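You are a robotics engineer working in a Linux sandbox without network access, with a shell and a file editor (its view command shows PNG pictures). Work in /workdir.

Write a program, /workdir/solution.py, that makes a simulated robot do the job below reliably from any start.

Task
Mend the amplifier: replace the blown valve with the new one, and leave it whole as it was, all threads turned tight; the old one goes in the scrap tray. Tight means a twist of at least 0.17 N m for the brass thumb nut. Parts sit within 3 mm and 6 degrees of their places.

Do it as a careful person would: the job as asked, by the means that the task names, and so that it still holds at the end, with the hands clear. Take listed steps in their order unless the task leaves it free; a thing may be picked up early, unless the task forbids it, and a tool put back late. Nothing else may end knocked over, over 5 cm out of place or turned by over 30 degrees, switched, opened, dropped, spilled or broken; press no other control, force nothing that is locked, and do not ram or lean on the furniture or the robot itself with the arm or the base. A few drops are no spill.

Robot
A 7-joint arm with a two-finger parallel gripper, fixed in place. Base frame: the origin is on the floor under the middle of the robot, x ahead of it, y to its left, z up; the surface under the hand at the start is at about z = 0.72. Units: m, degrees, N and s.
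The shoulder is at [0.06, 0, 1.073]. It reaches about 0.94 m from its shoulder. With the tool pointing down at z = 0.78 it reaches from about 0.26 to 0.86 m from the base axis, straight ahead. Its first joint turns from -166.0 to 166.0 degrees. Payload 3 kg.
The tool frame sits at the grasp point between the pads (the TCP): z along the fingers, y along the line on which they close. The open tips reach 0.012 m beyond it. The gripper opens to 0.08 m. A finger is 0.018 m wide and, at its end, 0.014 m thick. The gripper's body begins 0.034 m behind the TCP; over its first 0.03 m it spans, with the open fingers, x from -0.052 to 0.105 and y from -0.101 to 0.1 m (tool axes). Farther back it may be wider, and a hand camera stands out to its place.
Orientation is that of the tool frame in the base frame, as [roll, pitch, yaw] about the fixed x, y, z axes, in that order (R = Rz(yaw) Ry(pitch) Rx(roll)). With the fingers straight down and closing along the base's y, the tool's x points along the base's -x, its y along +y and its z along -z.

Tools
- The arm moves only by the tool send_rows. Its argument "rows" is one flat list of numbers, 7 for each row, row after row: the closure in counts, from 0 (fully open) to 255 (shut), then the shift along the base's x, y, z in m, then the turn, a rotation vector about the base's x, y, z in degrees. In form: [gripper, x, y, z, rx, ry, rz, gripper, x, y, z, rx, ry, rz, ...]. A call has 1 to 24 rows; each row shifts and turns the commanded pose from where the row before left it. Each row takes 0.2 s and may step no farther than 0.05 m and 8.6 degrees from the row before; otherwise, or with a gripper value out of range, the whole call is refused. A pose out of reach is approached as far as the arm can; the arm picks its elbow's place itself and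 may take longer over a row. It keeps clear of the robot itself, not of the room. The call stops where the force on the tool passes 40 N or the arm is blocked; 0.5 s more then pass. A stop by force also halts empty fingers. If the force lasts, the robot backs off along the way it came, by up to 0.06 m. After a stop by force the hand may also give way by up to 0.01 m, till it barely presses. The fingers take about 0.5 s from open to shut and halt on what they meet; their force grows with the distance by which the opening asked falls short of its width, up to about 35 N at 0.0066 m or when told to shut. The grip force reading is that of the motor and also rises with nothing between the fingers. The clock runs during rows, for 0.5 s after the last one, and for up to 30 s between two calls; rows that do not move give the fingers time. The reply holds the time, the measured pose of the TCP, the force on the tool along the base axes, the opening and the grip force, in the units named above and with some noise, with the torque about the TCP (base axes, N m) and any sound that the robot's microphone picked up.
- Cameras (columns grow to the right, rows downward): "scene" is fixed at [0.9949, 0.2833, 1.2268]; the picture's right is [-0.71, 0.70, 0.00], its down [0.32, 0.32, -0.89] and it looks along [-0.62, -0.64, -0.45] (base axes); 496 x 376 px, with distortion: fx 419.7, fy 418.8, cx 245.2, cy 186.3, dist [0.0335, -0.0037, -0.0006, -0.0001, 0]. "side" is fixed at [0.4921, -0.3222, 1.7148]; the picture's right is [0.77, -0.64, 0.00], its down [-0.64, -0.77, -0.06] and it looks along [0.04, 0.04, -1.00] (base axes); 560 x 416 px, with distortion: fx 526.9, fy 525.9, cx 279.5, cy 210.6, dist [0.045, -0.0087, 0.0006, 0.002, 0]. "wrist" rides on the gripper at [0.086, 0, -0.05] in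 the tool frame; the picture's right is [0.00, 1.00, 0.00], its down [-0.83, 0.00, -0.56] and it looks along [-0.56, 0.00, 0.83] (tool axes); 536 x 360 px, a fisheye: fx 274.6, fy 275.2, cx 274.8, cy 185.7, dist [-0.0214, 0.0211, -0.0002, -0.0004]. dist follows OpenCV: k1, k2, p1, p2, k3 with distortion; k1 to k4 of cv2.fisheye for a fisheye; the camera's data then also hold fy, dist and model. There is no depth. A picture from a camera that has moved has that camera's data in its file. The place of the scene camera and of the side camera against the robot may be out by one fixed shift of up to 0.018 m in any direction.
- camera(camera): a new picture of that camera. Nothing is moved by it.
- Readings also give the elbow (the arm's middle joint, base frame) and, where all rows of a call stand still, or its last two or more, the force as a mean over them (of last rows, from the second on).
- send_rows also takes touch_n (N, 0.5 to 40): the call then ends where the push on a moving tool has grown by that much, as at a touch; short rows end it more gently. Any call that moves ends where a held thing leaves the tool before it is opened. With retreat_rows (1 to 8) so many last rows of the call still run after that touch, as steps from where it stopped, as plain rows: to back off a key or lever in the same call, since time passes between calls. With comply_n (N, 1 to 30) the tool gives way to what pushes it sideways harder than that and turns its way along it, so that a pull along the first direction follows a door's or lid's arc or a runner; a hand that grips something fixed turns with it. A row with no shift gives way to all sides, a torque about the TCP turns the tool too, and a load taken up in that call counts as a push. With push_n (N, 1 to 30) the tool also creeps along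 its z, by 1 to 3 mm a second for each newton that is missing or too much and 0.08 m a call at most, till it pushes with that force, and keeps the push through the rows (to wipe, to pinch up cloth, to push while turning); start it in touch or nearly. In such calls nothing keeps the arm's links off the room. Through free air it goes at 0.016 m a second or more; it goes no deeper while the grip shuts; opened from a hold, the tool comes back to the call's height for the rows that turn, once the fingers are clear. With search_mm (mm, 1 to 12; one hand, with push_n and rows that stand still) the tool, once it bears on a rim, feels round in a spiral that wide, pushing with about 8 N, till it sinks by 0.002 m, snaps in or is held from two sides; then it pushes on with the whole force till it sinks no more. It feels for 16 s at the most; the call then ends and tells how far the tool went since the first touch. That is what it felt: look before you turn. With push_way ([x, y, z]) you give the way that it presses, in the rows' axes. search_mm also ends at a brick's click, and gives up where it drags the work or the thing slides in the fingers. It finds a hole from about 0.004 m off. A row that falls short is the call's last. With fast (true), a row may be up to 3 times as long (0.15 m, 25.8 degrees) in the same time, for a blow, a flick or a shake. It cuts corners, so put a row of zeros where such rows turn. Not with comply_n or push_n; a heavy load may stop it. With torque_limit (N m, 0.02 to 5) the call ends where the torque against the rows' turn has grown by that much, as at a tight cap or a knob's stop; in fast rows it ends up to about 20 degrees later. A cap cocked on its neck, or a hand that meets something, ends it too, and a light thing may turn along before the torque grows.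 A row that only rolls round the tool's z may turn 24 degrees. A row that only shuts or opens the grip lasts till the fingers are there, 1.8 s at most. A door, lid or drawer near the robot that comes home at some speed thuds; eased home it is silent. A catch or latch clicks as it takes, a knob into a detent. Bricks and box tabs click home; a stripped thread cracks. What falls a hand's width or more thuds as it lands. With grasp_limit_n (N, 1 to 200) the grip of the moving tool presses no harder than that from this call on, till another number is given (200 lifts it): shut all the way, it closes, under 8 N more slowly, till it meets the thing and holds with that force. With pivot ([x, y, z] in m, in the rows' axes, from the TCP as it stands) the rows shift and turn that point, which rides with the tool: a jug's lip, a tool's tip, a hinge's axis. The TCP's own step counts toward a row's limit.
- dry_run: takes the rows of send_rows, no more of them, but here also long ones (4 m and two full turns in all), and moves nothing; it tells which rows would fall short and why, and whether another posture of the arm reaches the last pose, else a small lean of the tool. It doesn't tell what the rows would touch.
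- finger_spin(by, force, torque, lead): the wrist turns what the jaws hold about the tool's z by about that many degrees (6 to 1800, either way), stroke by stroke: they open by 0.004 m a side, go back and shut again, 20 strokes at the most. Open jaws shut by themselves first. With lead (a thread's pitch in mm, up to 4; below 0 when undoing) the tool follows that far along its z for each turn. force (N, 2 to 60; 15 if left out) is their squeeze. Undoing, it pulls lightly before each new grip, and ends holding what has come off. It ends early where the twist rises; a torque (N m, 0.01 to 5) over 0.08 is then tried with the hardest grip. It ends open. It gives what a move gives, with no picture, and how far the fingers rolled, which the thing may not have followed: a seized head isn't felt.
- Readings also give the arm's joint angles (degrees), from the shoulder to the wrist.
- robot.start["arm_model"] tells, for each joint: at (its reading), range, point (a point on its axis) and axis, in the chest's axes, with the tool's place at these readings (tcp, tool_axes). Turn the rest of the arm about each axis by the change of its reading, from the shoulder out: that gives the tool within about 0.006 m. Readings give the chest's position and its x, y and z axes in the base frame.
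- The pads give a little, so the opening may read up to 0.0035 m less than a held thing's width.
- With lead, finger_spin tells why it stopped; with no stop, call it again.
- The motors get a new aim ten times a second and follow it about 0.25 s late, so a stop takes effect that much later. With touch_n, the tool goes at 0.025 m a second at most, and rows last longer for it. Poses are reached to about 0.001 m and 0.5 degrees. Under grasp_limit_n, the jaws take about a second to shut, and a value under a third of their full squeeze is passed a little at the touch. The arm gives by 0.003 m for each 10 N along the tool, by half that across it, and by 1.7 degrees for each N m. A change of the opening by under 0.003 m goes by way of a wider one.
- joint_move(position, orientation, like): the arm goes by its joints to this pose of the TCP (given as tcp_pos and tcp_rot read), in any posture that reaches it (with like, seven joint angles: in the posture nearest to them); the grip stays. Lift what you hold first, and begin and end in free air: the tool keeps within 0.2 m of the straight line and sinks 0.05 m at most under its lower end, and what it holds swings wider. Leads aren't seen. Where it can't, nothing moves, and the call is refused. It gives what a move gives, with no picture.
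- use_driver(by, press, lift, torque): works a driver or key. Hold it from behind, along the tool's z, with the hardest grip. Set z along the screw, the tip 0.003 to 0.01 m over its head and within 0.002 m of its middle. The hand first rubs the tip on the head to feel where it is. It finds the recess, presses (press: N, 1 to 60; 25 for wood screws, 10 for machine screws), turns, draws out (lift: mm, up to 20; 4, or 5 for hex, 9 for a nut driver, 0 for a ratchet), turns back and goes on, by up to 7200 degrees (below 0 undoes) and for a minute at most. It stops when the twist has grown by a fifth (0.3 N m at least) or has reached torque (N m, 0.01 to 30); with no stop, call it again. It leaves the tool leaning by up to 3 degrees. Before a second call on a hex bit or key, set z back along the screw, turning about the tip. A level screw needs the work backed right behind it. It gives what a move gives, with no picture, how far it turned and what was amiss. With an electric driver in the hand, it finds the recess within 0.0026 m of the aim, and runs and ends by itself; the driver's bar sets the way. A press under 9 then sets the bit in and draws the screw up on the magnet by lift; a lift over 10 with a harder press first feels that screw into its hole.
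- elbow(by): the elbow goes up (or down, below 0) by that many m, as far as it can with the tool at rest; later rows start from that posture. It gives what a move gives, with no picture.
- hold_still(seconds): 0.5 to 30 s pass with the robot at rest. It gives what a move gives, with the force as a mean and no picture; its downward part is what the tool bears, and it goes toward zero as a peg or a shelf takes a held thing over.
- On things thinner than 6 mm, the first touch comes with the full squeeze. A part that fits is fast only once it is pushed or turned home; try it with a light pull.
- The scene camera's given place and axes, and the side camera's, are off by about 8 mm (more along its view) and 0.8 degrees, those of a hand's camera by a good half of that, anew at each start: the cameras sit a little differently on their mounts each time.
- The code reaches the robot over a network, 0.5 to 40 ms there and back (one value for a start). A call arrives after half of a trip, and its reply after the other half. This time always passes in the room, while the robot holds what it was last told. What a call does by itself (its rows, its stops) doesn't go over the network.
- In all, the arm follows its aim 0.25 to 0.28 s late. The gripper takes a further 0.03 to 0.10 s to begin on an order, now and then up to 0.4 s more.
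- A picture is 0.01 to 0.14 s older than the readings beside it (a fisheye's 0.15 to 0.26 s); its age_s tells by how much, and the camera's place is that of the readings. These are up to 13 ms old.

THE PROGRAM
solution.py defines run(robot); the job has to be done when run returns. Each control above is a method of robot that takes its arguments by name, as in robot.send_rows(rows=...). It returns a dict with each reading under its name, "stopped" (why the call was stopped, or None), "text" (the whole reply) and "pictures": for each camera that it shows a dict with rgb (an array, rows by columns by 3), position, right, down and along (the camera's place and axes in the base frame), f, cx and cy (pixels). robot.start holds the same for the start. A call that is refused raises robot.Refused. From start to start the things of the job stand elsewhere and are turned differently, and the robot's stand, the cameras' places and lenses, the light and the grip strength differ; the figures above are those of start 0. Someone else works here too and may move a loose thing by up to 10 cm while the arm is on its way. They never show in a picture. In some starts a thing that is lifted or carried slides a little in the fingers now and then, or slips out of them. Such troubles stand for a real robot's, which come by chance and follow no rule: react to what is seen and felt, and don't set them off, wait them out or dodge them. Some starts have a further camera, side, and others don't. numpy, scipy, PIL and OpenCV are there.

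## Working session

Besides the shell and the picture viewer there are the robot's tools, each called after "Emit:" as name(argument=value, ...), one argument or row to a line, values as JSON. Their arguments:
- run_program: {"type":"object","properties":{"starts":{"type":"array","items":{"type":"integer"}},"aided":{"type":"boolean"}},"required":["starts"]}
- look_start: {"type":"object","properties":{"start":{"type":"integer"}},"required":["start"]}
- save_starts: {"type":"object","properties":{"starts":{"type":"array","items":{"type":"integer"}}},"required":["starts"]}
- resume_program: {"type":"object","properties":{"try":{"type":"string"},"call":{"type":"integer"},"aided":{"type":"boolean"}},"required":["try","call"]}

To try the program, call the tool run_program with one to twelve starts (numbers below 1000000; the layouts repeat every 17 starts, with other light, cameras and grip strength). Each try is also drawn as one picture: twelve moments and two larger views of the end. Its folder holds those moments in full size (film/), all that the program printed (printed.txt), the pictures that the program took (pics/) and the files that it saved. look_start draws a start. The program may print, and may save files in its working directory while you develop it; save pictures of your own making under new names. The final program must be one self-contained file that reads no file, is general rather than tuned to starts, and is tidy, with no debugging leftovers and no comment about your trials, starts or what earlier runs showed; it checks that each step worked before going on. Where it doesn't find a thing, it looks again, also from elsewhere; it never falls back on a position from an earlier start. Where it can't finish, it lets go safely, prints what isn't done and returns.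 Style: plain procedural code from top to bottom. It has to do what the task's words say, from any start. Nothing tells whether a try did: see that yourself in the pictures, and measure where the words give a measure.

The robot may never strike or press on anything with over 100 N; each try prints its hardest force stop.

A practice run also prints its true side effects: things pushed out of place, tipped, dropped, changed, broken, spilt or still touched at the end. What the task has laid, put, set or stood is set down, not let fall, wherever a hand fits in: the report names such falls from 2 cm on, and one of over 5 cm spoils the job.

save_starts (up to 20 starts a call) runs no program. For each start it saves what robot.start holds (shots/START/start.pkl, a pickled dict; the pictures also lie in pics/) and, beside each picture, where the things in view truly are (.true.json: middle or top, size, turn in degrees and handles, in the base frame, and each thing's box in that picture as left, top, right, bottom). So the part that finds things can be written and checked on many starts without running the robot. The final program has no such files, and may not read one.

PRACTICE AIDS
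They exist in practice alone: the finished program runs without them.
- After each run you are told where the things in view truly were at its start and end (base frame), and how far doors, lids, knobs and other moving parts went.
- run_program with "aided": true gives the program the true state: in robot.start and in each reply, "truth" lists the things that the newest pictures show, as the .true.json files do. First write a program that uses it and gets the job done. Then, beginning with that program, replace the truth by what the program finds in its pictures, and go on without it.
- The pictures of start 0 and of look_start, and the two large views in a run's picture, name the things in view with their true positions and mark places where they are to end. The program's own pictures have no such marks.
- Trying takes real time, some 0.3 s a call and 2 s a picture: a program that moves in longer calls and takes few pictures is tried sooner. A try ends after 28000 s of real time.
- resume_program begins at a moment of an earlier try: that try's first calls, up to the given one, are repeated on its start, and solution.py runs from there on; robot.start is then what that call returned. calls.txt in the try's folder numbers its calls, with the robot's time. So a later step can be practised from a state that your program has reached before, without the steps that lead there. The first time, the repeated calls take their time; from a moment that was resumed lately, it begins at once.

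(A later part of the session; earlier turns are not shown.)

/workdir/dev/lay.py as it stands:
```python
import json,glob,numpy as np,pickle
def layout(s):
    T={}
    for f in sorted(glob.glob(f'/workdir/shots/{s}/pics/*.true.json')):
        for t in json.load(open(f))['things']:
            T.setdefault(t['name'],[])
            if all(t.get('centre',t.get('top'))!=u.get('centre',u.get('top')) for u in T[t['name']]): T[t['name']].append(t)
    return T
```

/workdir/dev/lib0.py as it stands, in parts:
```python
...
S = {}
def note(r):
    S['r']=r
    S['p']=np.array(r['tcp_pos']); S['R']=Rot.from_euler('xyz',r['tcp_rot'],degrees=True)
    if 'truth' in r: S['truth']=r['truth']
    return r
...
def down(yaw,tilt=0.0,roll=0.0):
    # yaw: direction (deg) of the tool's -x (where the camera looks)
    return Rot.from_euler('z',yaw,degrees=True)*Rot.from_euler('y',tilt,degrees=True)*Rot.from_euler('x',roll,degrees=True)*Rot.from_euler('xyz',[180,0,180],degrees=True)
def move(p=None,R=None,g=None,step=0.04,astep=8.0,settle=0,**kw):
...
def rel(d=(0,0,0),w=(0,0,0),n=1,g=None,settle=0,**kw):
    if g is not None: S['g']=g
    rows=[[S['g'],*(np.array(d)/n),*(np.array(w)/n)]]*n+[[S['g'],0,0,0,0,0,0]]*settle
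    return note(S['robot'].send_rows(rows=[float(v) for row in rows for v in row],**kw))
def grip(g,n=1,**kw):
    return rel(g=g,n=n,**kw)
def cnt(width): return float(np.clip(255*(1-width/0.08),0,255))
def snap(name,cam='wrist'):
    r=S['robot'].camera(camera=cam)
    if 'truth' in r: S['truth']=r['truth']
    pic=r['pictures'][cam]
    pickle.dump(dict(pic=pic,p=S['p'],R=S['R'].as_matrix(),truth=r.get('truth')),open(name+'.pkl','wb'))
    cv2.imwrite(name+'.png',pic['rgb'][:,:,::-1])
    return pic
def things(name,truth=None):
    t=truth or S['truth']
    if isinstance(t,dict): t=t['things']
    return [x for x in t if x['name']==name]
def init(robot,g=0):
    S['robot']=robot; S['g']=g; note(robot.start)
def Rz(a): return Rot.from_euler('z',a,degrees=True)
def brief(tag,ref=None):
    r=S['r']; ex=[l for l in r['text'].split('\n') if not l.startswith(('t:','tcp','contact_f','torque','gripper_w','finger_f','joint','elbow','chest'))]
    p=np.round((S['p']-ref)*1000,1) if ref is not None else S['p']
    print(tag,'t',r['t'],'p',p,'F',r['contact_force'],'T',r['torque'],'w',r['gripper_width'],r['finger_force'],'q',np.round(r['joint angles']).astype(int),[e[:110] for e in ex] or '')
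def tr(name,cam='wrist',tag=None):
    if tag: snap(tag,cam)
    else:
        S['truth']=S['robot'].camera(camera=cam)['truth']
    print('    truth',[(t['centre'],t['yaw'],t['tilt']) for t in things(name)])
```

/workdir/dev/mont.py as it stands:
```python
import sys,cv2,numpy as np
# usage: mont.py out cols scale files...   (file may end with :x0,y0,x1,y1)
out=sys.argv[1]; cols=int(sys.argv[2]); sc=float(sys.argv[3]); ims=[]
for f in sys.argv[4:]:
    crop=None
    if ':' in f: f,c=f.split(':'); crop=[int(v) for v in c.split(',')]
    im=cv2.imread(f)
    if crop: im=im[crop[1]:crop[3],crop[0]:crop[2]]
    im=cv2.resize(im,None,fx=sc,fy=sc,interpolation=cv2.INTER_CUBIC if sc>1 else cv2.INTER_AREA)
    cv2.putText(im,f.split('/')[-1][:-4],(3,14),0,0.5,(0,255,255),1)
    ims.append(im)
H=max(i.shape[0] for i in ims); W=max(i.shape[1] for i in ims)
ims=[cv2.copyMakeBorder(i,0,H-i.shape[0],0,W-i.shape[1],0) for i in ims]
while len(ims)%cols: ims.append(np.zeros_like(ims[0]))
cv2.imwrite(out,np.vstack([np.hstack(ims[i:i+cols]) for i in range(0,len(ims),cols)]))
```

```bash
cd /workdir; head -n 24 $(ls -d runs/* | tail -1)/printed.txt
```

```text
pre t 5.8 p [-4.4 10.2 27.7] F [-0.1, 0.0, -0.1] T [-0.01, 0.01, 0.03] w 0.0363 0.1 q [  1  22 -16 136 -52  16 105] 
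at t 7.6 p [-0.6 -0.1 -0.1] F [-0.7, -1.1, -0.4] T [0.04, -0.03, 0.02] w 0.0363 0.1 q [  2  27 -18 134 -54  12 107] 
corr t 8.5 p [0.1 0.5 0.1] F [0.5, 1.0, -0.3] T [-0.02, 0.06, -0.02] w 0.0363 0.1 q [  1  27 -18 134 -54  12 107] 
corr t 9.2 p [-0.5 -0.1  0. ] F [-0.2, 0.8, 0.7] T [-0.01, -0.04, 0.01] w 0.0363 0.0 q [  1  27 -17 134 -53  13 106] 
corr t 10.0 p [0.7 0.  0.2] F [1.1, 0.8, -0.2] T [0.0, 0.02, 0.0] w 0.0363 0.1 q [  2  28 -18 133 -54  12 107] 
    truth [([0.566, -0.135, 0.777], -76.0, 0), ([0.617, -0.341, 0.777], -76.0, 0)]
grip t 11.0 p [ 0.4 -0.1  0.1] F [-0.7, -0.4, 0.7] T [-0.05, 0.06, 0.01] w 0.0237 35.0 q [  1  28 -18 133 -54  12 107] ['mean force: [-0.88, -0.22, 0.19]']
turn t 13.0 p [0.5 0.  0.3] F [-0.9, 0.4, 1.5] T [0.06, 0.01, 0.02] w 0.0236 34.5 q [  5  32 -29 131 -77 -12  89] ['mean force: [-0.33, -0.28, 0.79]']
    truth [([0.566, -0.135, 0.777], -35.0, 0), ([0.617, -0.341, 0.777], -76.0, 0)]
back t 15.7 p [0.8 0.3 0.7] F [-0.8, -1.2, 0.5] T [0.0, 0.0, -0.02] w 0.0338 0.1 q [  6  28 -22 134 -50  10 104] 
grip t 16.7 p [ 0.4 -0.3  0.7] F [-2.6, -2.0, 0.0] T [-0.1, 0.05, -0.02] w 0.0232 35.0 q [  6  28 -22 134 -50  11 104] ['mean force: [-1.48, -0.88, 0.44]']
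turn t 18.7 p [0.7 0.1 0.9] F [-1.7, -2.1, 0.7] T [-0.12, 0.02, 0.0] w 0.0232 35.1 q [  5  32 -29 133 -72 -12  84] ['mean force: [-1.59, -1.37, 0.12]']
    truth [([0.566, -0.135, 0.777], 6.0, 0), ([0.617, -0.341, 0.777], -76.0, 0)]
back t 21.2 p [1.4 0.1 0.3] F [0.3, 0.0, -0.9] T [0.01, 0.0, -0.03] w 0.0341 0.1 q [  6  28 -22 134 -49  10 104] 
grip t 22.2 p [ 0.5 -0.1  0.7] F [-1.8, 0.1, 1.1] T [-0.03, 0.06, 0.0] w 0.0231 34.6 q [  6  28 -22 134 -49  10 104] ['mean force: [-1.61, -0.46, 0.58]']
turn t 24.1 p [0.5 0.  0.8] F [-1.8, 1.3, 4.2] T [0.03, 0.11, 0.0] w 0.0231 35.0 q [  5  32 -29 133 -72 -12  84] ['mean force: [-1.61, -0.39, 1.35]']
    truth [([0.566, -0.135, 0.777], 46.0, 0), ([0.617, -0.341, 0.777], -76.0, 0)]
back t 26.7 p [ 1.1 -0.5  1.2] F [-0.4, -0.8, -0.8] T [0.03, -0.01, 0.01] w 0.0344 0.1 q [  5  28 -21 134 -51  11 105] 
grip t 27.7 p [ 0.6 -0.8  0.8] F [-2.7, -0.4, 3.0] T [-0.02, 0.0, 0.0] w 0.0236 35.2 q [  5  28 -21 134 -51  11 105] ['mean force: [-1.74, -0.73, 1.48]']
turn t 29.6 p [-0.1  0.2  0.7] F [-0.9, -3.1, 0.2] T [0.08, -0.08, -0.02] w 0.0228 34.8 q [  6  33 -31 132 -74 -12  86] ['mean force: [-1.45, -1.69, 1.27]']
    truth [([0.566, -0.135, 0.777], 83.0, 0), ([0.617, -0.341, 0.777], -76.0, 0)]
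back t 32.2 p [0.8 0.2 0.7] F [0.3, 0.1, 1.0] T [-0.02, 0.01, 0.02] w 0.0342 0.1 q [  5  28 -21 134 -50  11 104] 
grip t 33.1 p [ 0.4 -0.3  0.8] F [-1.7, -2.4, -0.4] T [0.04, -0.03, 0.01] w 0.0236 34.4 q [  5  28 -21 134 -50  11 104] ['mean force: [-1.75, -0.59, 0.39]']
turn t 35.1 p [ 0.2 -0.2  0.9] F [-0.5, -3.2, 0.4] T [0.11, -0.16, 0.01] w 0.0231 35.2 q [  5  32 -30 132 -73 -12  85] ['mean force: [-2.17, -0.86, 0.75]']
```

```bash
cd /workdir; cat > dev/e5.py <<'EOF'
def run(robot):
    init(robot,cnt(0.034))
    c=np.array([0.5915,-0.238,0]); yaw=-76
    A=lambda x,y,z: c+Rz(yaw).apply([x,y,z])
    side=-1
    N=A(side*0.106,0,0.787)
    o=cnt(0.032)
    t0=time.time()
    for k in range(70):
        rows=[[255,0,0,0,0,0,0]]+[[255,0,0,0.0004,0,0,8.4]]*5+[[255,0,0,0,0,0,0]]*2
        r=note(robot.send_rows(rows=[float(v) for q in rows for v in q]))
        brief('turn%d'%k,N)
        if k%9==8 or (r['mean force'][2]>-1.5 and k>3): tr('brass thumb nut',tag='k%d'%k)
        if r['mean force'][2]>-1.5 and k>3:
            rel((0,0,0.004),settle=2); brief('pull',N)
            if S['r']['mean force'][2]>-3: break
            rel((0,0,-0.004))
        rows=[[o,0,0,0,0,0,0]]+[[o,0,0,-0.0019/2,0,0,-21]]*2+[[o,0,0,0,0,0,0]]
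        note(robot.send_rows(rows=[float(v) for q in rows for v in q],fast=True))
    print('real',time.time()-t0)
    rel((0,0,0.02),settle=2); brief('lift',N); tr('brass thumb nut',tag='lift'); snap('lifts','scene')
EOF
cat dev/lib0.py dev/e5.py > solution.py
```

```text
(no output)
```

Emit:
resume_program(
  try="005_start0",
  call=49,
  aided=true,
)

```text
start 0: the program ran to its end; ended at 259 s after 96 calls; force stops 0; side effects: none; picture: runs/006_start0/film.png
truly, at the start (base frame, m): practice amplifier middle [0.621, -0.231, 0.775], turned -76.0 degrees; valve cage middle [0.592, -0.238, 0.812], turned -76.0 degrees; tall output valve middle [0.593, -0.242, 0.807], turned -76.0 degrees; tall output valve middle [0.602, -0.281, 0.807], turned -76.0 degrees; new valve middle [0.684, -0.026, 0.748], turned -18.0 degrees; valve shield middle [0.581, -0.195, 0.799], turned -76.0 degrees; brass thumb nut middle [0.566, -0.135, 0.777], turned -76.0 degrees; brass thumb nut middle [0.617, -0.341, 0.777], turned -76.0 degrees; blown valve middle [0.581, -0.195, 0.797], turned -76.0 degrees; scrap tray top [0.587, -0.484, 0.724], turned 3.0 degrees
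truly, at the end (base frame, m): practice amplifier middle [0.62, -0.231, 0.775], turned -76.0 degrees; valve cage middle [0.591, -0.238, 0.812], turned -76.0 degrees; tall output valve middle [0.592, -0.242, 0.807], turned -76.0 degrees; tall output valve middle [0.602, -0.281, 0.807], turned -76.0 degrees; new valve middle [0.684, -0.026, 0.748], turned -18.0 degrees; valve shield middle [0.58, -0.195, 0.799], turned -76.0 degrees; brass thumb nut middle [0.565, -0.135, 0.783], turned -68.0 degrees; brass thumb nut middle [0.617, -0.341, 0.777], turned -76.0 degrees; blown valve middle [0.58, -0.195, 0.797], turned -76.0 degrees; scrap tray top [0.587, -0.484, 0.724], turned 3.0 degrees; spare valve holder middle [0.594, -0.016, 0.733], turned -74.0 degrees; scrap tray middle [0.587, -0.484, 0.734], turned 3.0 degrees; pedal leaflet middle [0.954, -0.32, 0.853], turned -90.0 degrees; pickup leaflet middle [0.954, 0.105, 0.853], turned -90.0 degrees
n32 t 203.9 p [ 0.6 -0.7  7.7] F [-2.8, -0.9, -6.5] T [0.03, 0.01, 0.0] w 0.0234 34.8 q [ -4  28  -6 142  15 -12   1] ['mean force: [-2.11, -1.05, -5.89]']
turn33 t 208.7 p [ 0.3 -0.5  7.4] F [-3.1, 0.8, -3.7] T [0.0, 0.06, 0.04] w 0.0233 35.2 q [ -3  28  -7 142  16 -11   1] ['mean force: [-3.63, 1.01, -2.75]']
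turn34 t 213.5 p [ 1.3 -0.7  7.4] F [-2.0, 0.4, -5.7] T [0.0, -0.01, 0.03] w 0.0233 34.9 q [ -3  28  -7 142  17 -12   0] ['mean force: [-2.07, -0.42, -6.09]']
turn35 t 218.4 p [ 0.2 -0.4  8. ] F [-2.5, 1.8, -3.7] T [-0.03, -0.03, 0.0] w 0.0237 35.5 q [ -3  27  -6 142  19 -11  -2] ['mean force: [-2.21, 1.82, -4.56]']
    truth [([0.565, -0.135, 0.782], -50.0, 0), ([0.617, -0.341, 0.777], -76.0, 0)]
turn36 t 222.9 p [ 0.3 -0.4  7.8] F [-3.5, 0.3, -4.3] T [0.0, -0.02, 0.01] w 0.024 35.2 q [ -3  28  -6 142  19 -11  -2] ['mean force: [-2.65, 1.09, -4.45]']
turn37 t 227.3 p [ 1.1 -0.6  8.2] F [-1.0, -2.4, -5.2] T [-0.01, -0.02, -0.01] w 0.0239 35.2 q [ -4  28  -6 142  19 -12  -2] ['mean force: [-2.03, -1.7, -5.55]']
turn38 t 232.0 p [ 0.6 -0.5  8.5] F [-3.0, -3.1, -5.9] T [-0.01, -0.01, 0.0] w 0.023 35.1 q [ -4  27  -6 142  17 -11  -1] ['mean force: [-2.66, -1.76, -6.15]']
turn39 t 237.0 p [ 0.5 -0.7  7.8] F [-3.3, -1.7, -6.1] T [-0.01, 0.0, 0.02] w 0.0234 34.7 q [ -4  27  -6 142  18 -11  -1] ['mean force: [-2.36, -1.63, -7.01]']
turn40 t 241.7 p [ 1.1 -1.   8.5] F [-3.2, -3.4, -3.2] T [0.0, 0.04, 0.03] w 0.0234 35.4 q [ -3  27  -6 142  18 -11  -2] ['mean force: [-3.25, -2.18, -3.49]']
turn41 t 246.1 p [ 0.6 -0.7  8.9] F [-2.5, -3.2, -5.0] T [0.04, -0.04, 0.02] w 0.0243 34.9 q [ -4  27  -6 142  19 -11  -2] ['mean force: [-2.51, -2.81, -5.56]']
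turn42 t 250.6 p [ 0.5 -0.7  9.6] F [-3.2, -1.8, -3.2] T [-0.04, -0.02, -0.01] w 0.0241 35.6 q [ -4  27  -6 142  21 -11  -4] ['mean force: [-2.52, -1.46, -2.52]']
turn43 t 256.2 p [ 0.9 -0.7 11.6] F [-0.9, -0.1, -0.6] T [0.01, -0.03, -0.02] w 0.0236 35.4 q [ -4  27  -6 142  20 -11  -3] ['mean force: [-0.67, -0.35, -0.45]']
    truth [([0.565, -0.135, 0.785], -68.0, 0), ([0.617, -0.341, 0.777], -76.0, 0)]
pull t 257.4 p [ 1.  -0.6 15.2] F [-0.6, -0.5, 0.0] T [0.02, 0.04, -0.02] w 0.0345 0.0 q [ -4  26  -6 142  20 -10  -3] ['mean force: [-0.09, -0.31, 0.17]']
real 382.69226002693176
lift t 258.6 p [ 0.9  0.7 34.5] F [-0.6, -0.4, 0.2] T [-0.01, 0.0, -0.02] w 0.0345 0.1 q [  0  23  -9 144  21  -8  -3] ['mean force: [-0.45, -0.36, 0.26]']
    truth [([0.565, -0.135, 0.783], -68.0, 0), ([0.617, -0.341, 0.777], -76.0, 0)]
```

```bash
cd /workdir; cut -c1-30,30-200 $(ls -d runs/* | tail -1)/printed.txt | awk 'NR<4 || NR%6==0 || /truth/' | head -24
```

```text
turn0 t 57.7 p [0.4 0.  0.4] F [-3.3, 0.7, -5.1] T [-0.17, 0.13, 0.02] w 0.0242 34.8 q [  4  32 -28 133 -71 -12  81] ['mean force: [-2.4, 0.13, -3.96]']
turn1 t 62.5 p [0.4 0.1 0.6] F [-3.3, -1.7, -3.9] T [0.0, -0.03, -0.06] w 0.0238 35.7 q [  6  32 -30 133 -69 -13  79] ['mean force: [-3.75, -0.55, -3.75]']
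turn2 t 66.8 p [ 1.1 -0.2  1.4] F [-2.4, -1.0, -4.9] T [0.06, 0.01, -0.02] w 0.023 35.1 q [  3  31 -27 134 -65 -12  75] ['mean force: [-2.49, -0.58, -3.28]']
turn5 t 80.4 p [-0.1 -0.2  1.7] F [-4.5, 0.2, -2.4] T [-0.12, 0.09, 0.05] w 0.024 35.0 q [  3  31 -26 136 -56 -12  66] ['mean force: [-4.04, 0.78, -2.08]']
    truth [([0.565, -0.135, 0.779], -97.0, 0), ([0.617, -0.341, 0.777], -76.0, 0)]
turn10 t 102.2 p [-0.4 -0.5  2.7] F [-4.1, 0.5, -2.1] T [0.04, 0.01, -0.02] w 0.0242 34.3 q [  2  29 -22 140 -35 -12  47] ['mean force: [-3.88, 0.17, -2.17]']
turn16 t 129.2 p [-0.6 -0.9  4.3] F [-3.8, -0.8, -3.8] T [0.02, -0.01, -0.01] w 0.0239 35.2 q [  0  28 -16 142 -14 -11  27] ['mean force: [-5.05, -0.11, -3.05]']
    truth [([0.565, -0.136, 0.78], -79.0, 0), ([0.617, -0.341, 0.777], -76.0, 0)]
turn21 t 151.7 p [ 0.  -1.   4.2] F [-2.2, -3.4, -9.1] T [0.0, -0.04, 0.03] w 0.0236 35.0 q [ -2  28 -12 143   0 -12  14] ['mean force: [-2.84, -2.97, -8.92]']
    truth [([0.566, -0.135, 0.781], -59.0, 0), ([0.617, -0.341, 0.777], -76.0, 0)]
turn32 t 203.9 p [ 0.6 -0.7  7.7] F [-2.8, -0.9, -6.5] T [0.03, 0.01, 0.0] w 0.0234 34.8 q [ -4  28  -6 142  15 -12   1] ['mean force: [-2.11, -1.05, -5.89]']
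    truth [([0.565, -0.135, 0.782], -50.0, 0), ([0.617, -0.341, 0.777], -76.0, 0)]
turn37 t 227.3 p [ 1.1 -0.6  8.2] F [-1.0, -2.4, -5.2] T [-0.01, -0.02, -0.01] w 0.0239 35.2 q [ -4  28  -6 142  19 -12  -2] ['mean force: [-2.03, -1.7, -5.55]']
turn43 t 256.2 p [ 0.9 -0.7 11.6] F [-0.9, -0.1, -0.6] T [0.01, -0.03, -0.02] w 0.0236 35.4 q [ -4  27  -6 142  20 -11  -3] ['mean force: [-0.67, -0.35, -0.45]']
    truth [([0.565, -0.135, 0.785], -68.0, 0), ([0.617, -0.341, 0.777], -76.0, 0)]
    truth [([0.565, -0.135, 0.783], -68.0, 0), ([0.617, -0.341, 0.777], -76.0, 0)]
```

```bash
cd /workdir
cat > dev/e6.py <<'EOF'
def run(robot):
    init(robot)
    c=np.array([0.5915,-0.238,0]); yaw=-76
    A=lambda x,y,z: c+Rz(yaw).apply([x,y,z])
    t0=time.time()
    for side in (-1,1):
        N=A(side*0.106,0,0.787)
        ori=lambda psi,t,roll=0: down(yaw+((180+psi) if side<0 else -psi)+180,-t,-side*roll)
        a,b=(8,48) if side<0 else (48,8)
        move(N+[0,0,0.2],down(yaw+90),g=cnt(0.036))
        move(N+[0,0,0.12],ori(a,22))
        move(N-ori(a,22).apply([0,0,0.03]),ori(a,22))
        move(N,ori(a,22),touch_n=3); brief('at',N)
        grip(255); rel(w=(0,0,40),n=5); brief('turn',N); grip(cnt(0.036))
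        R=ori(25,25,10); tip=R.apply([0.009,side*0.012,0.012]); r=0.0075
        top=A(side*0.106,0,0.784)
        move(top-tip+[r,0,0.012],R); grip(255); brief('over',top-tip)
        rel((0,0,-0.02),n=2,touch_n=2); brief('touch',top-tip)
        rel(n=3,push_n=12,push_way=[0,0,-1]); brief('press',top-tip)
        for i in range(3):
            q=robot.hold_still(seconds=0.5); print(q['text'].split('\n')[3:5],q.get('mean force'),np.cross([0,0,1],q['torque'])/q['contact_force'][2], tip)
        for k in range(5):
            n=12; an=np.arange(n+1)*2*np.pi/n; P=r*1.08*np.c_[np.cos(an),np.sin(an),0*an]
            rows=[[255,*d,0,0,0] for d in np.diff(P,axis=0)]
            note(robot.send_rows(rows=[float(v) for q in rows for v in q],push_n=4,push_way=[0,0,-1])); brief('crank',top-tip)
            tr('brass thumb nut',tag='c%d_%d'%(side,k))
        rel((0,0,0.15),n=4)
    print(time.time()-t0)
EOF
cat dev/lib0.py dev/e6.py > solution.py
```

```text
(no output)
```

Emit:
run_program(
  starts=[0],
  aided=true,
)

```text
start 0: the program ran to its end; ended at 70 s after 50 calls; force stops 0; side effects: none; picture: runs/007_start0/film.png
truly, at the start (base frame, m): practice amplifier middle [0.621, -0.231, 0.775], turned -76.0 degrees; valve cage middle [0.592, -0.238, 0.812], turned -76.0 degrees; tall output valve middle [0.593, -0.242, 0.807], turned -76.0 degrees; tall output valve middle [0.602, -0.281, 0.807], turned -76.0 degrees; new valve middle [0.684, -0.026, 0.748], turned -18.0 degrees; valve shield middle [0.581, -0.195, 0.799], turned -76.0 degrees; brass thumb nut middle [0.566, -0.135, 0.777], turned -76.0 degrees; brass thumb nut middle [0.617, -0.341, 0.777], turned -76.0 degrees; blown valve middle [0.581, -0.195, 0.797], turned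 -76.0 degrees; scrap tray top [0.587, -0.484, 0.724], turned 3.0 degrees
truly, at the end (base frame, m): practice amplifier middle [0.621, -0.231, 0.775], turned -76.0 degrees; valve cage middle [0.592, -0.238, 0.812], turned -76.0 degrees; tall output valve middle [0.593, -0.242, 0.807], turned -76.0 degrees; tall output valve middle [0.603, -0.281, 0.807], turned -76.0 degrees; new valve middle [0.684, -0.026, 0.748], turned -18.0 degrees; valve shield middle [0.581, -0.196, 0.799], turned -76.0 degrees; brass thumb nut middle [0.566, -0.136, 0.778], turned -172.0 degrees; brass thumb nut middle [0.618, -0.341, 0.778], turned -168.0 degrees; blown valve middle [0.581, -0.196, 0.797], turned -76.0 degrees; scrap tray top [0.587, -0.484, 0.724], turned 3.0 degrees; boom microphone middle [0.83, -0.47, 1.007], turned 90.0 degrees; scrap tray middle [0.587, -0.484, 0.734], turned 3.0 degrees; pedal leaflet middle [0.954, -0.32, 0.853], turned -90.0 degrees; spare valve holder middle [0.594, -0.016, 0.733], turned -74.0 degrees
-40 137 -49 -17  90] 
    truth [([0.566, -0.135, 0.778], -172.0, 0), ([0.617, -0.341, 0.777], -76.0, 0)]
at t 42.6 p [-0.1  0.8 -0.8] F [-0.8, 1.2, 0.1] T [0.04, 0.04, -0.03] w 0.0358 0.0 q [ -48   44   15  101   19   39 -108] 
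turn t 45.1 p [-0.4  1.  -0.5] F [1.7, 2.2, 1.8] T [-0.02, -0.08, 0.01] w 0.0241 35.2 q [ -49   50   17   87    4   59 -135] 
over t 48.2 p [ 9.2 -0.4 12.8] F [0.3, 0.2, -0.4] T [0.0, 0.05, -0.03] w 0.0003 26.9 q [ -54   45   21   97   17   44 -128] ['mean force: [0.18, -0.09, -0.11]']
touch t 49.6 p [8.1 0.4 0.3] F [-0.6, -0.5, 1.3] T [0.04, 0.02, -0.01] w 0.0003 27.3 q [ -54   46   21   97   17   42 -129] ['stopped in row 2: the force on the tool changed by as much as was asked; the commanded pose now lies on the ro']
press t 50.8 p [8.2 0.4 0.1] F [-2.9, 3.1, 13.8] T [0.02, 0.21, -0.03] w 0.0003 27.5 q [ -54   46   21   97   17   43 -128] ['mean force: [-3.35, 2.67, 10.63]']
['contact_force: [-4.3, 3.1, 13.0]', 'mean force: [-3.81, 3.13, 12.57]'] [-3.81, 3.13, 12.57] [-0.01538462  0.00307692  0.        ] [-0.00999045 -0.00038251 -0.01640258]
['contact_force: [-3.5, 2.8, 12.1]', 'mean force: [-3.74, 3.2, 12.52]'] [-3.74, 3.2, 12.52] [-0.01570248  0.00413223  0.        ] [-0.00999045 -0.00038251 -0.01640258]
['contact_force: [-2.4, 2.9, 11.9]', 'mean force: [-3.67, 3.09, 12.49]'] [-3.67, 3.09, 12.49] [-0.01848739  0.00336134  0.        ] [-0.00999045 -0.00038251 -0.01640258]
crank t 56.9 p [ 8.2 -0.9  0.3] F [-1.4, -1.7, 2.5] T [-0.07, 0.03, 0.03] w 0.0003 27.3 q [ -54   46   21   97   17   43 -128] 
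    truth [([0.566, -0.136, 0.778], -172.0, 0), ([0.618, -0.341, 0.777], 1.0, 0)]
crank t 59.9 p [ 7.9 -0.4  0.6] F [-0.2, -1.4, -0.2] T [0.05, -0.01, 0.01] w 0.0003 27.6 q [ -54   46   21   97   17   42 -128] 
    truth [([0.566, -0.136, 0.778], -172.0, 0), ([0.618, -0.341, 0.777], 53.0, 0)]
crank t 62.9 p [ 8.2 -0.5  0.7] F [-1.8, -2.0, 3.2] T [-0.1, 0.07, 0.04] w 0.0003 26.7 q [ -54   46   21   97   17   42 -128] 
    truth [([0.566, -0.136, 0.778], -172.0, 0), ([0.618, -0.341, 0.777], 99.0, 0)]
crank t 65.9 p [ 8.3 -0.8  0.8] F [-1.6, -1.3, 3.1] T [-0.02, 0.05, 0.01] w 0.0003 26.8 q [ -54   46   22   97   16   42 -128] 
    truth [([0.566, -0.136, 0.778], -172.0, 0), ([0.618, -0.341, 0.778], 145.0, 0)]
crank t 68.9 p [ 8.8 -1.   1.1] F [-1.8, -3.7, 4.2] T [-0.05, 0.11, 0.03] w 0.0003 27.2 q [ -54   46   22   97   16   42 -128] 
    truth [([0.566, -0.136, 0.778], -172.0, 0), ([0.618, -0.341, 0.778], -168.0, 0)]
176.19057822227478
```

```bash
cd /workdir; head -n 18 $(ls -d runs/* | tail -1)/printed.txt
```

```text
at t 7.5 p [-1.   0.1 -0.3] F [-0.4, -0.3, 0.0] T [-0.04, 0.02, 0.0] w 0.0363 0.1 q [  2  27 -18 134 -55  12 107] 
turn t 10.0 p [-1.1  0.3  0.1] F [-2.2, -0.3, 0.1] T [-0.06, -0.01, -0.02] w 0.0237 34.7 q [  3  32 -27 131 -79 -11  90] 
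over t 13.2 p [ 7.9 -0.6 11.9] F [0.3, -0.2, -0.2] T [0.04, 0.03, 0.03] w 0.0001 27.1 q [ 19  33 -41 136 -58 -16  97] ['mean force: [-0.18, 0.09, 0.05]']
touch t 14.6 p [ 7.3 -0.   0.3] F [-7.9, 2.0, 9.2] T [-0.08, 0.31, -0.08] w 0.0001 27.1 q [ 20  35 -41 136 -54 -18  94] ['stopped in row 2: the force on the tool changed by as much as was asked; the commanded pose now lies on the ro']
press t 15.8 p [ 7.4 -0.   0.1] F [-4.4, 1.4, 12.8] T [-0.06, 0.2, -0.07] w 0.0001 26.6 q [ 20  36 -41 136 -54 -18  94] ['mean force: [-3.45, 1.09, 11.19]']
['contact_force: [-4.0, 1.1, 12.9]', 'mean force: [-3.73, 1.18, 12.75]'] [-3.73, 1.18, 12.75] [-0.01472868 -0.00542636  0.        ] [-0.00900063 -0.00435249 -0.01640258]
['contact_force: [-3.0, 0.9, 12.1]', 'mean force: [-3.81, 1.38, 12.81]'] [-3.81, 1.38, 12.81] [-0.01983471 -0.00661157  0.        ] [-0.00900063 -0.00435249 -0.01640258]
['contact_force: [-3.7, 1.7, 12.7]', 'mean force: [-3.76, 1.24, 13.02]'] [-3.76, 1.24, 13.02] [-0.01338583 -0.0015748   0.        ] [-0.00900063 -0.00435249 -0.01640258]
crank t 21.8 p [ 7.7 -1.7  0.5] F [-1.6, -3.1, 4.4] T [-0.08, 0.06, 0.04] w 0.0001 27.0 q [ 20  35 -41 136 -52 -18  93] 
    truth [([0.566, -0.135, 0.777], 6.0, 0), ([0.617, -0.341, 0.777], -76.0, 0)]
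crank t 24.9 p [ 8.  -1.4  0.6] F [-1.4, -3.1, 3.5] T [-0.07, 0.06, 0.04] w 0.0001 27.3 q [ 20  35 -41 136 -51 -18  92] 
    truth [([0.566, -0.135, 0.777], 48.0, 0), ([0.617, -0.341, 0.777], -76.0, 0)]
crank t 27.9 p [ 8.5 -0.4  0.8] F [-0.9, -2.3, 1.1] T [-0.05, 0.07, 0.0] w 0.0001 27.2 q [ 19  35 -40 136 -51 -17  91] 
    truth [([0.566, -0.135, 0.777], 91.0, 0), ([0.617, -0.341, 0.777], -76.0, 0)]
crank t 30.9 p [ 8.2 -0.9  0.8] F [-2.4, -1.7, 4.1] T [-0.09, 0.12, 0.02] w 0.0001 27.1 q [ 19  35 -40 136 -50 -17  90] 
    truth [([0.566, -0.135, 0.778], 134.0, 0), ([0.617, -0.341, 0.777], -76.0, 0)]
crank t 33.9 p [ 8.3 -0.8  1. ] F [-3.5, -1.4, 5.4] T [-0.02, 0.12, 0.01] w 0.0001 27.3 q [ 19  35 -40 137 -49 -17  90] 
    truth [([0.566, -0.135, 0.778], -172.0, 0), ([0.617, -0.341, 0.777], -76.0, 0)]
```

```bash
cd /workdir
cat > dev/e7.py <<'EOF'
def run(robot):
    init(robot)
    t0=time.time(); print('began',t0)
    T=robot.start['truth']
    cage=things('valve cage',T)[0]; c=np.array(cage['centre']); c[2]=0; yaw=cage['yaw']
    A=lambda x,y,z: c+Rz(yaw).apply([x,y,z])
    def look(name,cam_at,target,roll=0):
        cam_at=np.array(cam_at); a=target-cam_at; a/=np.linalg.norm(a)
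        return a
    def view(name,x,y,z,dy,tilt=0):
        R=down(yaw+90+dy,tilt); p=A(x,y,z)-R.apply([0.086,0,-0.05])
        r=move(p,R,step=0.05,astep=8.5,settle=1); brief(name,p); snap(name)
    view('v0',0,-0.16,1.10,0,10)
    view('v1',0,-0.06,1.00,0,20)
    view('v2',-0.13,-0.06,0.95,0,0)
    view('v3',-0.18,-0.03,0.95,-50,0)
    view('v4',0.13,-0.06,0.95,0,0)
    view('v5',0.18,-0.03,0.95,50,0)
    print('ended',time.time(),time.time()-t0)
EOF
cat dev/lib0.py dev/e7.py > solution.py
```

```text
(no output)
```

Emit:
run_program(
  starts=[1,5,7,13,14,15],
  aided=true,
)

```text
start 1: the program ran to its end; ended at 12 s after 12 calls; force stops 0; side effects: none; picture: runs/008_start1/film.png
truly, at the start (base frame, m): practice amplifier middle [0.491, 0.389, 0.775], turned 2.0 degrees; valve cage middle [0.492, 0.359, 0.812], turned 2.0 degrees; tall output valve middle [0.496, 0.359, 0.807], turned 2.0 degrees; tall output valve middle [0.536, 0.36, 0.807], turned 2.0 degrees; new valve middle [0.721, 0.44, 0.748], turned 66.0 degrees; valve shield middle [0.448, 0.357, 0.799], turned 2.0 degrees; brass thumb nut middle [0.387, 0.355, 0.777], turned 2.0 degrees; brass thumb nut middle [0.598, 0.362, 0.777], turned 2.0 degrees; blown valve middle [0.448, 0.357, 0.797], turned 2.0 degrees; scrap tray top [0.766, 0.297, 0.724], turned -30.0 degrees
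truly, at the end (base frame, m): practice amplifier middle [0.491, 0.389, 0.775], turned 2.0 degrees; valve cage middle [0.492, 0.359, 0.812], turned 2.0 degrees; tall output valve middle [0.496, 0.359, 0.807], turned 2.0 degrees; tall output valve middle [0.536, 0.36, 0.807], turned 2.0 degrees; new valve middle [0.721, 0.44, 0.748], turned 66.0 degrees; valve shield middle [0.448, 0.357, 0.799], turned 2.0 degrees; brass thumb nut middle [0.387, 0.355, 0.777], turned 2.0 degrees; brass thumb nut middle [0.598, 0.362, 0.777], turned 2.0 degrees; blown valve middle [0.448, 0.357, 0.797], turned 2.0 degrees; scrap tray top [0.766, 0.297, 0.724], turned -30.0 degrees; scrap tray middle [0.766, 0.297, 0.734], turned -30.0 degrees; boom microphone middle [0.849, 0.467, 1.007], turned 135.0 degrees; pedal leaflet middle [0.83, 0.66, 0.853], turned -45.0 degrees; spare valve holder middle [0.369, 0.598, 0.733], turned -42.0 degrees
began 1797950412.037003
v0 t 3.0 p [0.2 2.3 0.1] F [0.4, 0.1, 0.6] T [-0.04, -0.01, 0.01] w 0.0803 0.0 q [ 27   0   8 123  -9  63 -52] 
v1 t 4.3 p [-0.3 -2.1 -1.7] F [0.3, 0.1, -0.7] T [-0.04, -0.01, -0.04] w 0.0803 0.1 q [ 33  20  11 113 -21  62 -35] 
v2 t 5.7 p [ 0.4 -0.8  0.1] F [0.1, -0.2, 0.6] T [0.0, -0.02, -0.01] w 0.0803 0.1 q [ 32   6  19 140  -4  34 -38] 
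v3 t 7.7 p [-0.2  1.   1.1] F [0.1, -0.6, 0.4] T [0.01, 0.0, -0.03] w 0.0803 0.1 q [ 35   7  15 138  -3  35  11] 
v4 t 9.8 p [-0.2 -0.6 -0.9] F [0.7, -0.4, 0.4] T [-0.02, 0.0, 0.01] w 0.0803 0.0 q [ 23  35  14  95 -10  50 -51] 
v5 t 11.8 p [-0.6  0.9  1.1] F [-0.1, -0.2, -0.2] T [-0.01, 0.03, -0.02] w 0.0803 0.0 q [ 15  34  24  99 -17  50 -96] 
ended 1797950437.8421485 25.805145978927612

start 5: the program ran to its end; ended at 10 s after 12 calls; force stops 0; side effects: none; picture: runs/008_start5/film.png
truly, at the start (base frame, m): practice amplifier middle [0.134, -0.497, 0.775], turned -115.0 degrees; valve cage middle [0.107, -0.484, 0.812], turned -115.0 degrees; tall output valve middle [0.105, -0.488, 0.807], turned -115.0 degrees; tall output valve middle [0.089, -0.524, 0.807], turned -115.0 degrees; new valve middle [0.339, -0.613, 0.748], turned -21.0 degrees; valve shield middle [0.126, -0.444, 0.799], turned -115.0 degrees; brass thumb nut middle [0.152, -0.388, 0.777], turned -115.0 degrees; brass thumb nut middle [0.062, -0.58, 0.777], turned -115.0 degrees; blown valve middle [0.126, -0.444, 0.797], turned -115.0 degrees; scrap tray top [0.293, -0.715, 0.724], turned -59.0 degrees; spare valve holder middle [0.424, -0.342, 0.733], turned -128.0 degrees
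truly, at the end (base frame, m): practice amplifier middle [0.134, -0.497, 0.775], turned -115.0 degrees; valve cage middle [0.107, -0.484, 0.812], turned -115.0 degrees; tall output valve middle [0.105, -0.488, 0.807], turned -115.0 degrees; tall output valve middle [0.089, -0.524, 0.807], turned -115.0 degrees; new valve middle [0.339, -0.613, 0.748], turned -21.0 degrees; valve shield middle [0.126, -0.444, 0.799], turned -115.0 degrees; brass thumb nut middle [0.152, -0.388, 0.777], turned -115.0 degrees; brass thumb nut middle [0.062, -0.58, 0.777], turned -115.0 degrees; blown valve middle [0.126, -0.444, 0.797], turned -115.0 degrees; scrap tray top [0.293, -0.715, 0.724], turned -59.0 degrees; scrap tray middle [0.293, -0.715, 0.734], turned -59.0 degrees; boom microphone middle [0.255, -0.849, 1.007], turned 45.0 degrees; pedal leaflet middle [0.448, -0.83, 0.853], turned -135.0 degrees
began 1797950413.3461118
v0 t 1.8 p [ 0.2  0.2 -0.8] F [0.7, -0.7, -0.5] T [-0.02, 0.02, 0.01] w 0.0801 0.2 q [-77 -12 -13 137 -14  61 -57] 
v1 t 3.1 p [ 0.3  0.6 -0.9] F [0.3, -0.3, -0.2] T [0.0, 0.01, -0.02] w 0.0801 0.0 q [-71   8  -8 131 -19  54 -42] 
v2 t 4.5 p [-1.8  1.   0.2] F [0.3, 0.3, -0.3] T [-0.02, -0.03, 0.01] w 0.0801 0.1 q [-66  -7  -6 156  -2  31 -45] 
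v3 t 6.5 p [ 1.8 -1.2  1.3] F [0.7, 1.1, -0.7] T [0.02, 0.01, -0.01] w 0.0801 0.1 q [-69  -5  -4 154   0  31   2] 
v4 t 8.4 p [0.9 0.2 0.3] F [0.3, 0.0, -0.3] T [0.0, -0.01, -0.01] w 0.0801 0.0 q [-87  24  -2 113   1  44 -64] 
v5 t 10.4 p [-1.4 -0.6  0.3] F [0.4, 0.9, -0.5] T [0.02, -0.01, 0.02] w 0.0801 0.0 q [ -93   22    5  117   -2   42 -112] 
ended 1797950436.39202 23.045908451080322

start 7: the program ran to its end; ended at 11 s after 12 calls; force stops 0; side effects: none; picture: runs/008_start7/film.png
truly, at the start (base frame, m): practice amplifier middle [0.719, -0.107, 0.775], turned -106.0 degrees; valve cage middle [0.69, -0.099, 0.812], turned -106.0 degrees; tall output valve middle [0.689, -0.103, 0.807], turned -106.0 degrees; tall output valve middle [0.678, -0.141, 0.807], turned -106.0 degrees; new valve middle [0.581, 0.189, 0.731], turned -176.0 degrees; valve shield middle [0.702, -0.057, 0.799], turned -106.0 degrees; brass thumb nut middle [0.718, 0.003, 0.777], turned -106.0 degrees; brass thumb nut middle [0.661, -0.201, 0.777], turned -106.0 degrees; blown valve middle [0.702, -0.057, 0.797], turned -106.0 degrees; scrap tray top [0.664, -0.347, 0.724], turned -84.0 degrees
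truly, at the end (base frame, m): practice amplifier middle [0.719, -0.107, 0.775], turned -106.0 degrees; valve cage middle [0.69, -0.099, 0.812], turned -106.0 degrees; tall output valve middle [0.689, -0.103, 0.807], turned -106.0 degrees; tall output valve middle [0.678, -0.141, 0.807], turned -106.0 degrees; new valve middle [0.581, 0.189, 0.731], turned -176.0 degrees; valve shield middle [0.702, -0.057, 0.799], turned -106.0 degrees; brass thumb nut middle [0.718, 0.003, 0.777], turned -106.0 degrees; brass thumb nut middle [0.661, -0.201, 0.777], turned -106.0 degrees; blown valve middle [0.702, -0.057, 0.797], turned -106.0 degrees; scrap tray top [0.664, -0.347, 0.724], turned -84.0 degrees; boom microphone middle [0.83, -0.32, 1.007], turned 90.0 degrees; scrap tray middle [0.664, -0.347, 0.734], turned -84.0 degrees; pedal leaflet middle [0.954, -0.17, 0.853], turned -90.0 degrees; spare valve holder middle [0.61, 0.107, 0.733], turned -87.0 degrees
began 1797950410.7601213
v0 t 2.1 p [ 0.7 -1.   0.8] F [0.4, -0.1, 0.4] T [-0.03, 0.02, 0.01] w 0.08 0.0 q [-16   9   8 111   0  70   8] 
v1 t 3.5 p [-3.4 -1.1 -0.3] F [0.3, -0.3, 0.1] T [-0.02, 0.02, 0.02] w 0.08 0.0 q [-15  37   6  85  -1  79   8] 
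v2 t 5.0 p [ 2.3  2.2 -1.2] F [-0.4, -0.1, 0.3] T [-0.01, 0.03, 0.0] w 0.08 0.1 q [-4 36  7 92 -6 51 21] 
v3 t 7.0 p [ 0.2 -0.7  1.3] F [-0.2, -0.8, -0.4] T [0.01, 0.01, 0.03] w 0.08 0.0 q [ 2 35 -2 94  2 51 66] 
v4 t 9.0 p [-0.9 -1.   0.8] F [0.9, 0.5, 0.7] T [-0.03, 0.0, 0.03] w 0.08 0.2 q [-24  31   3 101  -2  48  -3] 
v5 t 11.0 p [ 2.   1.2 -1.3] F [-0.3, 0.0, -0.2] T [0.02, 0.03, -0.01] w 0.08 0.1 q [-30  31  12 102  -8  48 -48] 
ended 1797950434.5731788 23.813058376312256

start 13: the program ran to its end; ended at 11 s after 12 calls; force stops 0; side effects: none; picture: runs/008_start13/film.png
truly, at the start (base frame, m): practice amplifier middle [0.689, 0.447, 0.775], turned -59.0 degrees; valve cage middle [0.663, 0.432, 0.812], turned -59.0 degrees; tall output valve middle [0.666, 0.429, 0.807], turned -59.0 degrees; tall output valve middle [0.686, 0.394, 0.807], turned -59.0 degrees; new valve middle [0.509, 0.607, 0.756], turned -16.0 degrees; valve shield middle [0.641, 0.47, 0.799], turned -59.0 degrees; brass thumb nut middle [0.61, 0.523, 0.777], turned -59.0 degrees; brass thumb nut middle [0.717, 0.341, 0.777], turned -59.0 degrees; blown valve middle [0.641, 0.47, 0.797], turned -59.0 degrees; scrap tray top [0.812, 0.237, 0.724], turned -40.0 degrees
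truly, at the end (base frame, m): practice amplifier middle [0.689, 0.447, 0.775], turned -59.0 degrees; valve cage middle [0.663, 0.432, 0.812], turned -59.0 degrees; tall output valve middle [0.666, 0.429, 0.807], turned -59.0 degrees; tall output valve middle [0.686, 0.394, 0.807], turned -59.0 degrees; new valve middle [0.509, 0.607, 0.756], turned -16.0 degrees; valve shield middle [0.641, 0.47, 0.799], turned -59.0 degrees; brass thumb nut middle [0.61, 0.523, 0.777], turned -59.0 degrees; brass thumb nut middle [0.717, 0.341, 0.777], turned -59.0 degrees; blown valve middle [0.641, 0.47, 0.797], turned -59.0 degrees; scrap tray top [0.812, 0.237, 0.724], turned -40.0 degrees; scrap tray middle [0.812, 0.237, 0.734], turned -40.0 degrees; boom microphone middle [0.99, 0.396, 1.007], turned 135.0 degrees; pedal leaflet middle [0.971, 0.59, 0.853], turned -45.0 degrees; spare valve holder middle [0.503, 0.568, 0.733], turned -30.0 degrees
began 1797950410.7622983
v0 t 2.1 p [-0.7  2.4  2.4] F [0.3, 0.4, 0.0] T [0.01, -0.04, 0.01] w 0.08 0.0 q [33 28  4 83 -1 80  6] 
v1 t 3.7 p [-12.4  -7.4  13.4] F [-1.0, 0.9, -0.9] T [-0.03, 0.02, 0.02] w 0.08 0.1 q [ 34  70   4  23  -2 105   5] ['out of reach, approached as far as the arm can: row 3 (row 3: the arm is stretched; short by 0.019 m and 1.0 d']
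v2 t 5.5 p [ 1.9 -1.6 -1.3] F [0.7, 0.9, 0.4] T [0.0, -0.01, 0.01] w 0.08 0.0 q [44 59  2 53 -2 69 14] 
v3 t 7.5 p [-0.1 -0.1 -0.6] F [0.1, -1.3, -0.4] T [-0.04, -0.01, 0.03] w 0.08 0.2 q [46 57 -5 56  5 68 61] 
v4 t 9.5 p [-1.2  1.7 -1.9] F [-0.2, 0.1, -0.2] T [0.02, -0.01, -0.01] w 0.08 0.1 q [25 52  2 65 -1 63 -4] 
v5 t 11.5 p [ 0.3 -1.2  2.1] F [-0.2, 0.0, -0.2] T [0.0, 0.0, 0.03] w 0.08 0.0 q [ 20  52  10  65  -9  64 -50] 
ended 1797950435.9091103 25.146812438964844

start 14: the program ran to its end; ended at 12 s after 12 calls; force stops 0; side effects: none; picture: runs/008_start14/film.png
truly, at the start (base frame, m): practice amplifier middle [0.299, 0.626, 0.775], turned 2.0 degrees; valve cage middle [0.3, 0.596, 0.812], turned 2.0 degrees; tall output valve middle [0.304, 0.596, 0.807], turned 2.0 degrees; tall output valve middle [0.344, 0.597, 0.807], turned 2.0 degrees; new valve middle [0.055, 0.732, 0.748], turned -70.0 degrees; valve shield middle [0.256, 0.595, 0.799], turned 2.0 degrees; brass thumb nut middle [0.194, 0.593, 0.777], turned 2.0 degrees; brass thumb nut middle [0.406, 0.599, 0.777], turned 2.0 degrees; blown valve middle [0.256, 0.595, 0.797], turned 2.0 degrees; scrap tray top [0.534, 0.616, 0.724], turned 7.0 degrees; spare valve holder middle [0.101, 0.598, 0.733], turned -2.0 degrees
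truly, at the end (base frame, m): practice amplifier middle [0.299, 0.626, 0.775], turned 2.0 degrees; valve cage middle [0.3, 0.596, 0.812], turned 2.0 degrees; tall output valve middle [0.304, 0.596, 0.807], turned 2.0 degrees; tall output valve middle [0.344, 0.597, 0.807], turned 2.0 degrees; new valve middle [0.055, 0.732, 0.748], turned -70.0 degrees; valve shield middle [0.256, 0.595, 0.799], turned 2.0 degrees; brass thumb nut middle [0.194, 0.593, 0.777], turned 2.0 degrees; brass thumb nut middle [0.406, 0.599, 0.777], turned 2.0 degrees; blown valve middle [0.256, 0.595, 0.797], turned 2.0 degrees; scrap tray top [0.534, 0.616, 0.724], turned 7.0 degrees; scrap tray middle [0.534, 0.616, 0.734], turned 7.0 degrees; boom microphone middle [0.52, 0.83, 1.007], turned 180.0 degrees; pedal leaflet middle [0.37, 0.954, 0.853], turned 0.0 degrees; spare valve holder middle [0.101, 0.598, 0.733], turned -2.0 degrees
began 1797950451.219857
v0 t 3.0 p [-0.8  0.6 -0.4] F [0.5, -0.2, 0.9] T [-0.04, -0.01, 0.01] w 0.0802 0.0 q [ 65  10   1 109  -5  70 -24] 
v1 t 4.3 p [-0.3  1.3 -0.3] F [-0.5, -0.6, -0.1] T [0.02, -0.01, 0.0] w 0.0802 0.0 q [ 71  38   0  83  -7  78 -19] 
v2 t 5.7 p [ 3.2 -2.   0.8] F [0.1, 0.4, 0.2] T [0.03, 0.06, 0.02] w 0.0802 0.0 q [ 74  25   6 110  -4  44 -10] 
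v3 t 7.8 p [-3.   0.4 -1.6] F [-0.4, -0.2, -0.2] T [0.0, -0.01, 0.01] w 0.0802 0.0 q [ 82  26  -4 109   2  44  35] 
v4 t 9.9 p [ 2.3  4.7 -0.9] F [1.2, -0.7, 0.2] T [-0.02, 0.0, 0.0] w 0.0802 0.0 q [ 58  44   2  79  -1  57 -32] 
v5 t 11.9 p [-0.6 -3.9  1.8] F [-0.3, -1.2, 0.0] T [0.04, 0.01, 0.02] w 0.0802 0.0 q [ 51  40  12  85  -9  55 -77] 
ended 1797950470.6926208 19.472764253616333

start 15: the program ran to its end; ended at 10 s after 12 calls; force stops 0; side effects: none; picture: runs/008_start15/film.png
truly, at the start (base frame, m): practice amplifier middle [0.743, 0.371, 0.775], turned -89.0 degrees; valve cage middle [0.713, 0.371, 0.812], turned -89.0 degrees; tall output valve middle [0.713, 0.367, 0.807], turned -89.0 degrees; tall output valve middle [0.713, 0.327, 0.807], turned -89.0 degrees; new valve middle [0.585, 0.434, 0.731], turned -136.0 degrees; valve shield middle [0.712, 0.415, 0.799], turned -89.0 degrees; brass thumb nut middle [0.711, 0.477, 0.777], turned -89.0 degrees; brass thumb nut middle [0.714, 0.265, 0.777], turned -89.0 degrees; blown valve middle [0.712, 0.415, 0.797], turned -89.0 degrees; scrap tray top [0.89, 0.138, 0.724], turned -43.0 degrees
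truly, at the end (base frame, m): practice amplifier middle [0.743, 0.371, 0.775], turned -89.0 degrees; valve cage middle [0.713, 0.371, 0.812], turned -89.0 degrees; tall output valve middle [0.713, 0.367, 0.807], turned -89.0 degrees; tall output valve middle [0.713, 0.327, 0.807], turned -89.0 degrees; new valve middle [0.585, 0.434, 0.731], turned -136.0 degrees; valve shield middle [0.712, 0.415, 0.799], turned -89.0 degrees; brass thumb nut middle [0.711, 0.477, 0.777], turned -89.0 degrees; brass thumb nut middle [0.714, 0.265, 0.777], turned -89.0 degrees; blown valve middle [0.712, 0.415, 0.797], turned -89.0 degrees; scrap tray top [0.89, 0.138, 0.724], turned -43.0 degrees; scrap tray middle [0.89, 0.138, 0.734], turned -43.0 degrees; boom microphone middle [0.99, 0.325, 1.007], turned 135.0 degrees; pedal leaflet middle [0.971, 0.519, 0.853], turned -45.0 degrees; spare valve holder middle [0.521, 0.491, 0.733], turned -46.0 degrees
began 1797950448.6098092
v0 t 2.5 p [-0.1  0.8  0.5] F [0.5, 0.5, -0.2] T [0.0, 0.01, 0.01] w 0.08 0.1 q [ 44  32 -17  78  13  80  25] 
v1 t 4.1 p [-16.4  -0.1  18.9] F [1.1, -0.3, -0.3] T [0.0, -0.01, 0.0] w 0.08 0.1 q [ 30  68  -8  27  16 102  26] ['out of reach, approached as far as the arm can: row 3 (row 3: the arm is stretched; short by 0.025 m and 2.0 d']
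v2 t 5.1 p [ -34.8 -118.3   37.8] F [-0.1, -0.1, 0.6] T [0.03, 0.0, -0.01] w 0.08 0.1 q [30 68 -6 28 13 99 27] ['out of reach, approached as far as the arm can: row 1 (row 1: the arm is stretched; short by 0.033 m and 4.0 d']
v3 t 6.1 p [-27.3 -82.7  30.1] F [-0.4, -0.3, 0.4] T [0.03, 0.0, 0.0] w 0.08 0.0 q [31 70 -5 25 12 96 39] ['out of reach, approached as far as the arm can: row 2 (row 2: the arm is stretched; short by 0.01 m and 4.0 de']
v4 t 8.2 p [ 0.4 -2.9  0.1] F [0.7, -0.4, -1.0] T [-0.02, 0.02, -0.02] w 0.08 0.1 q [ 30  42 -14  82  11  57  12] 
v5 t 10.2 p [0.5 1.6 0. ] F [0.3, 1.0, -0.1] T [0.03, 0.0, 0.0] w 0.08 0.0 q [ 24  43  -4  81   4  57 -32] 
ended 1797950467.7721322 19.162323713302612
```

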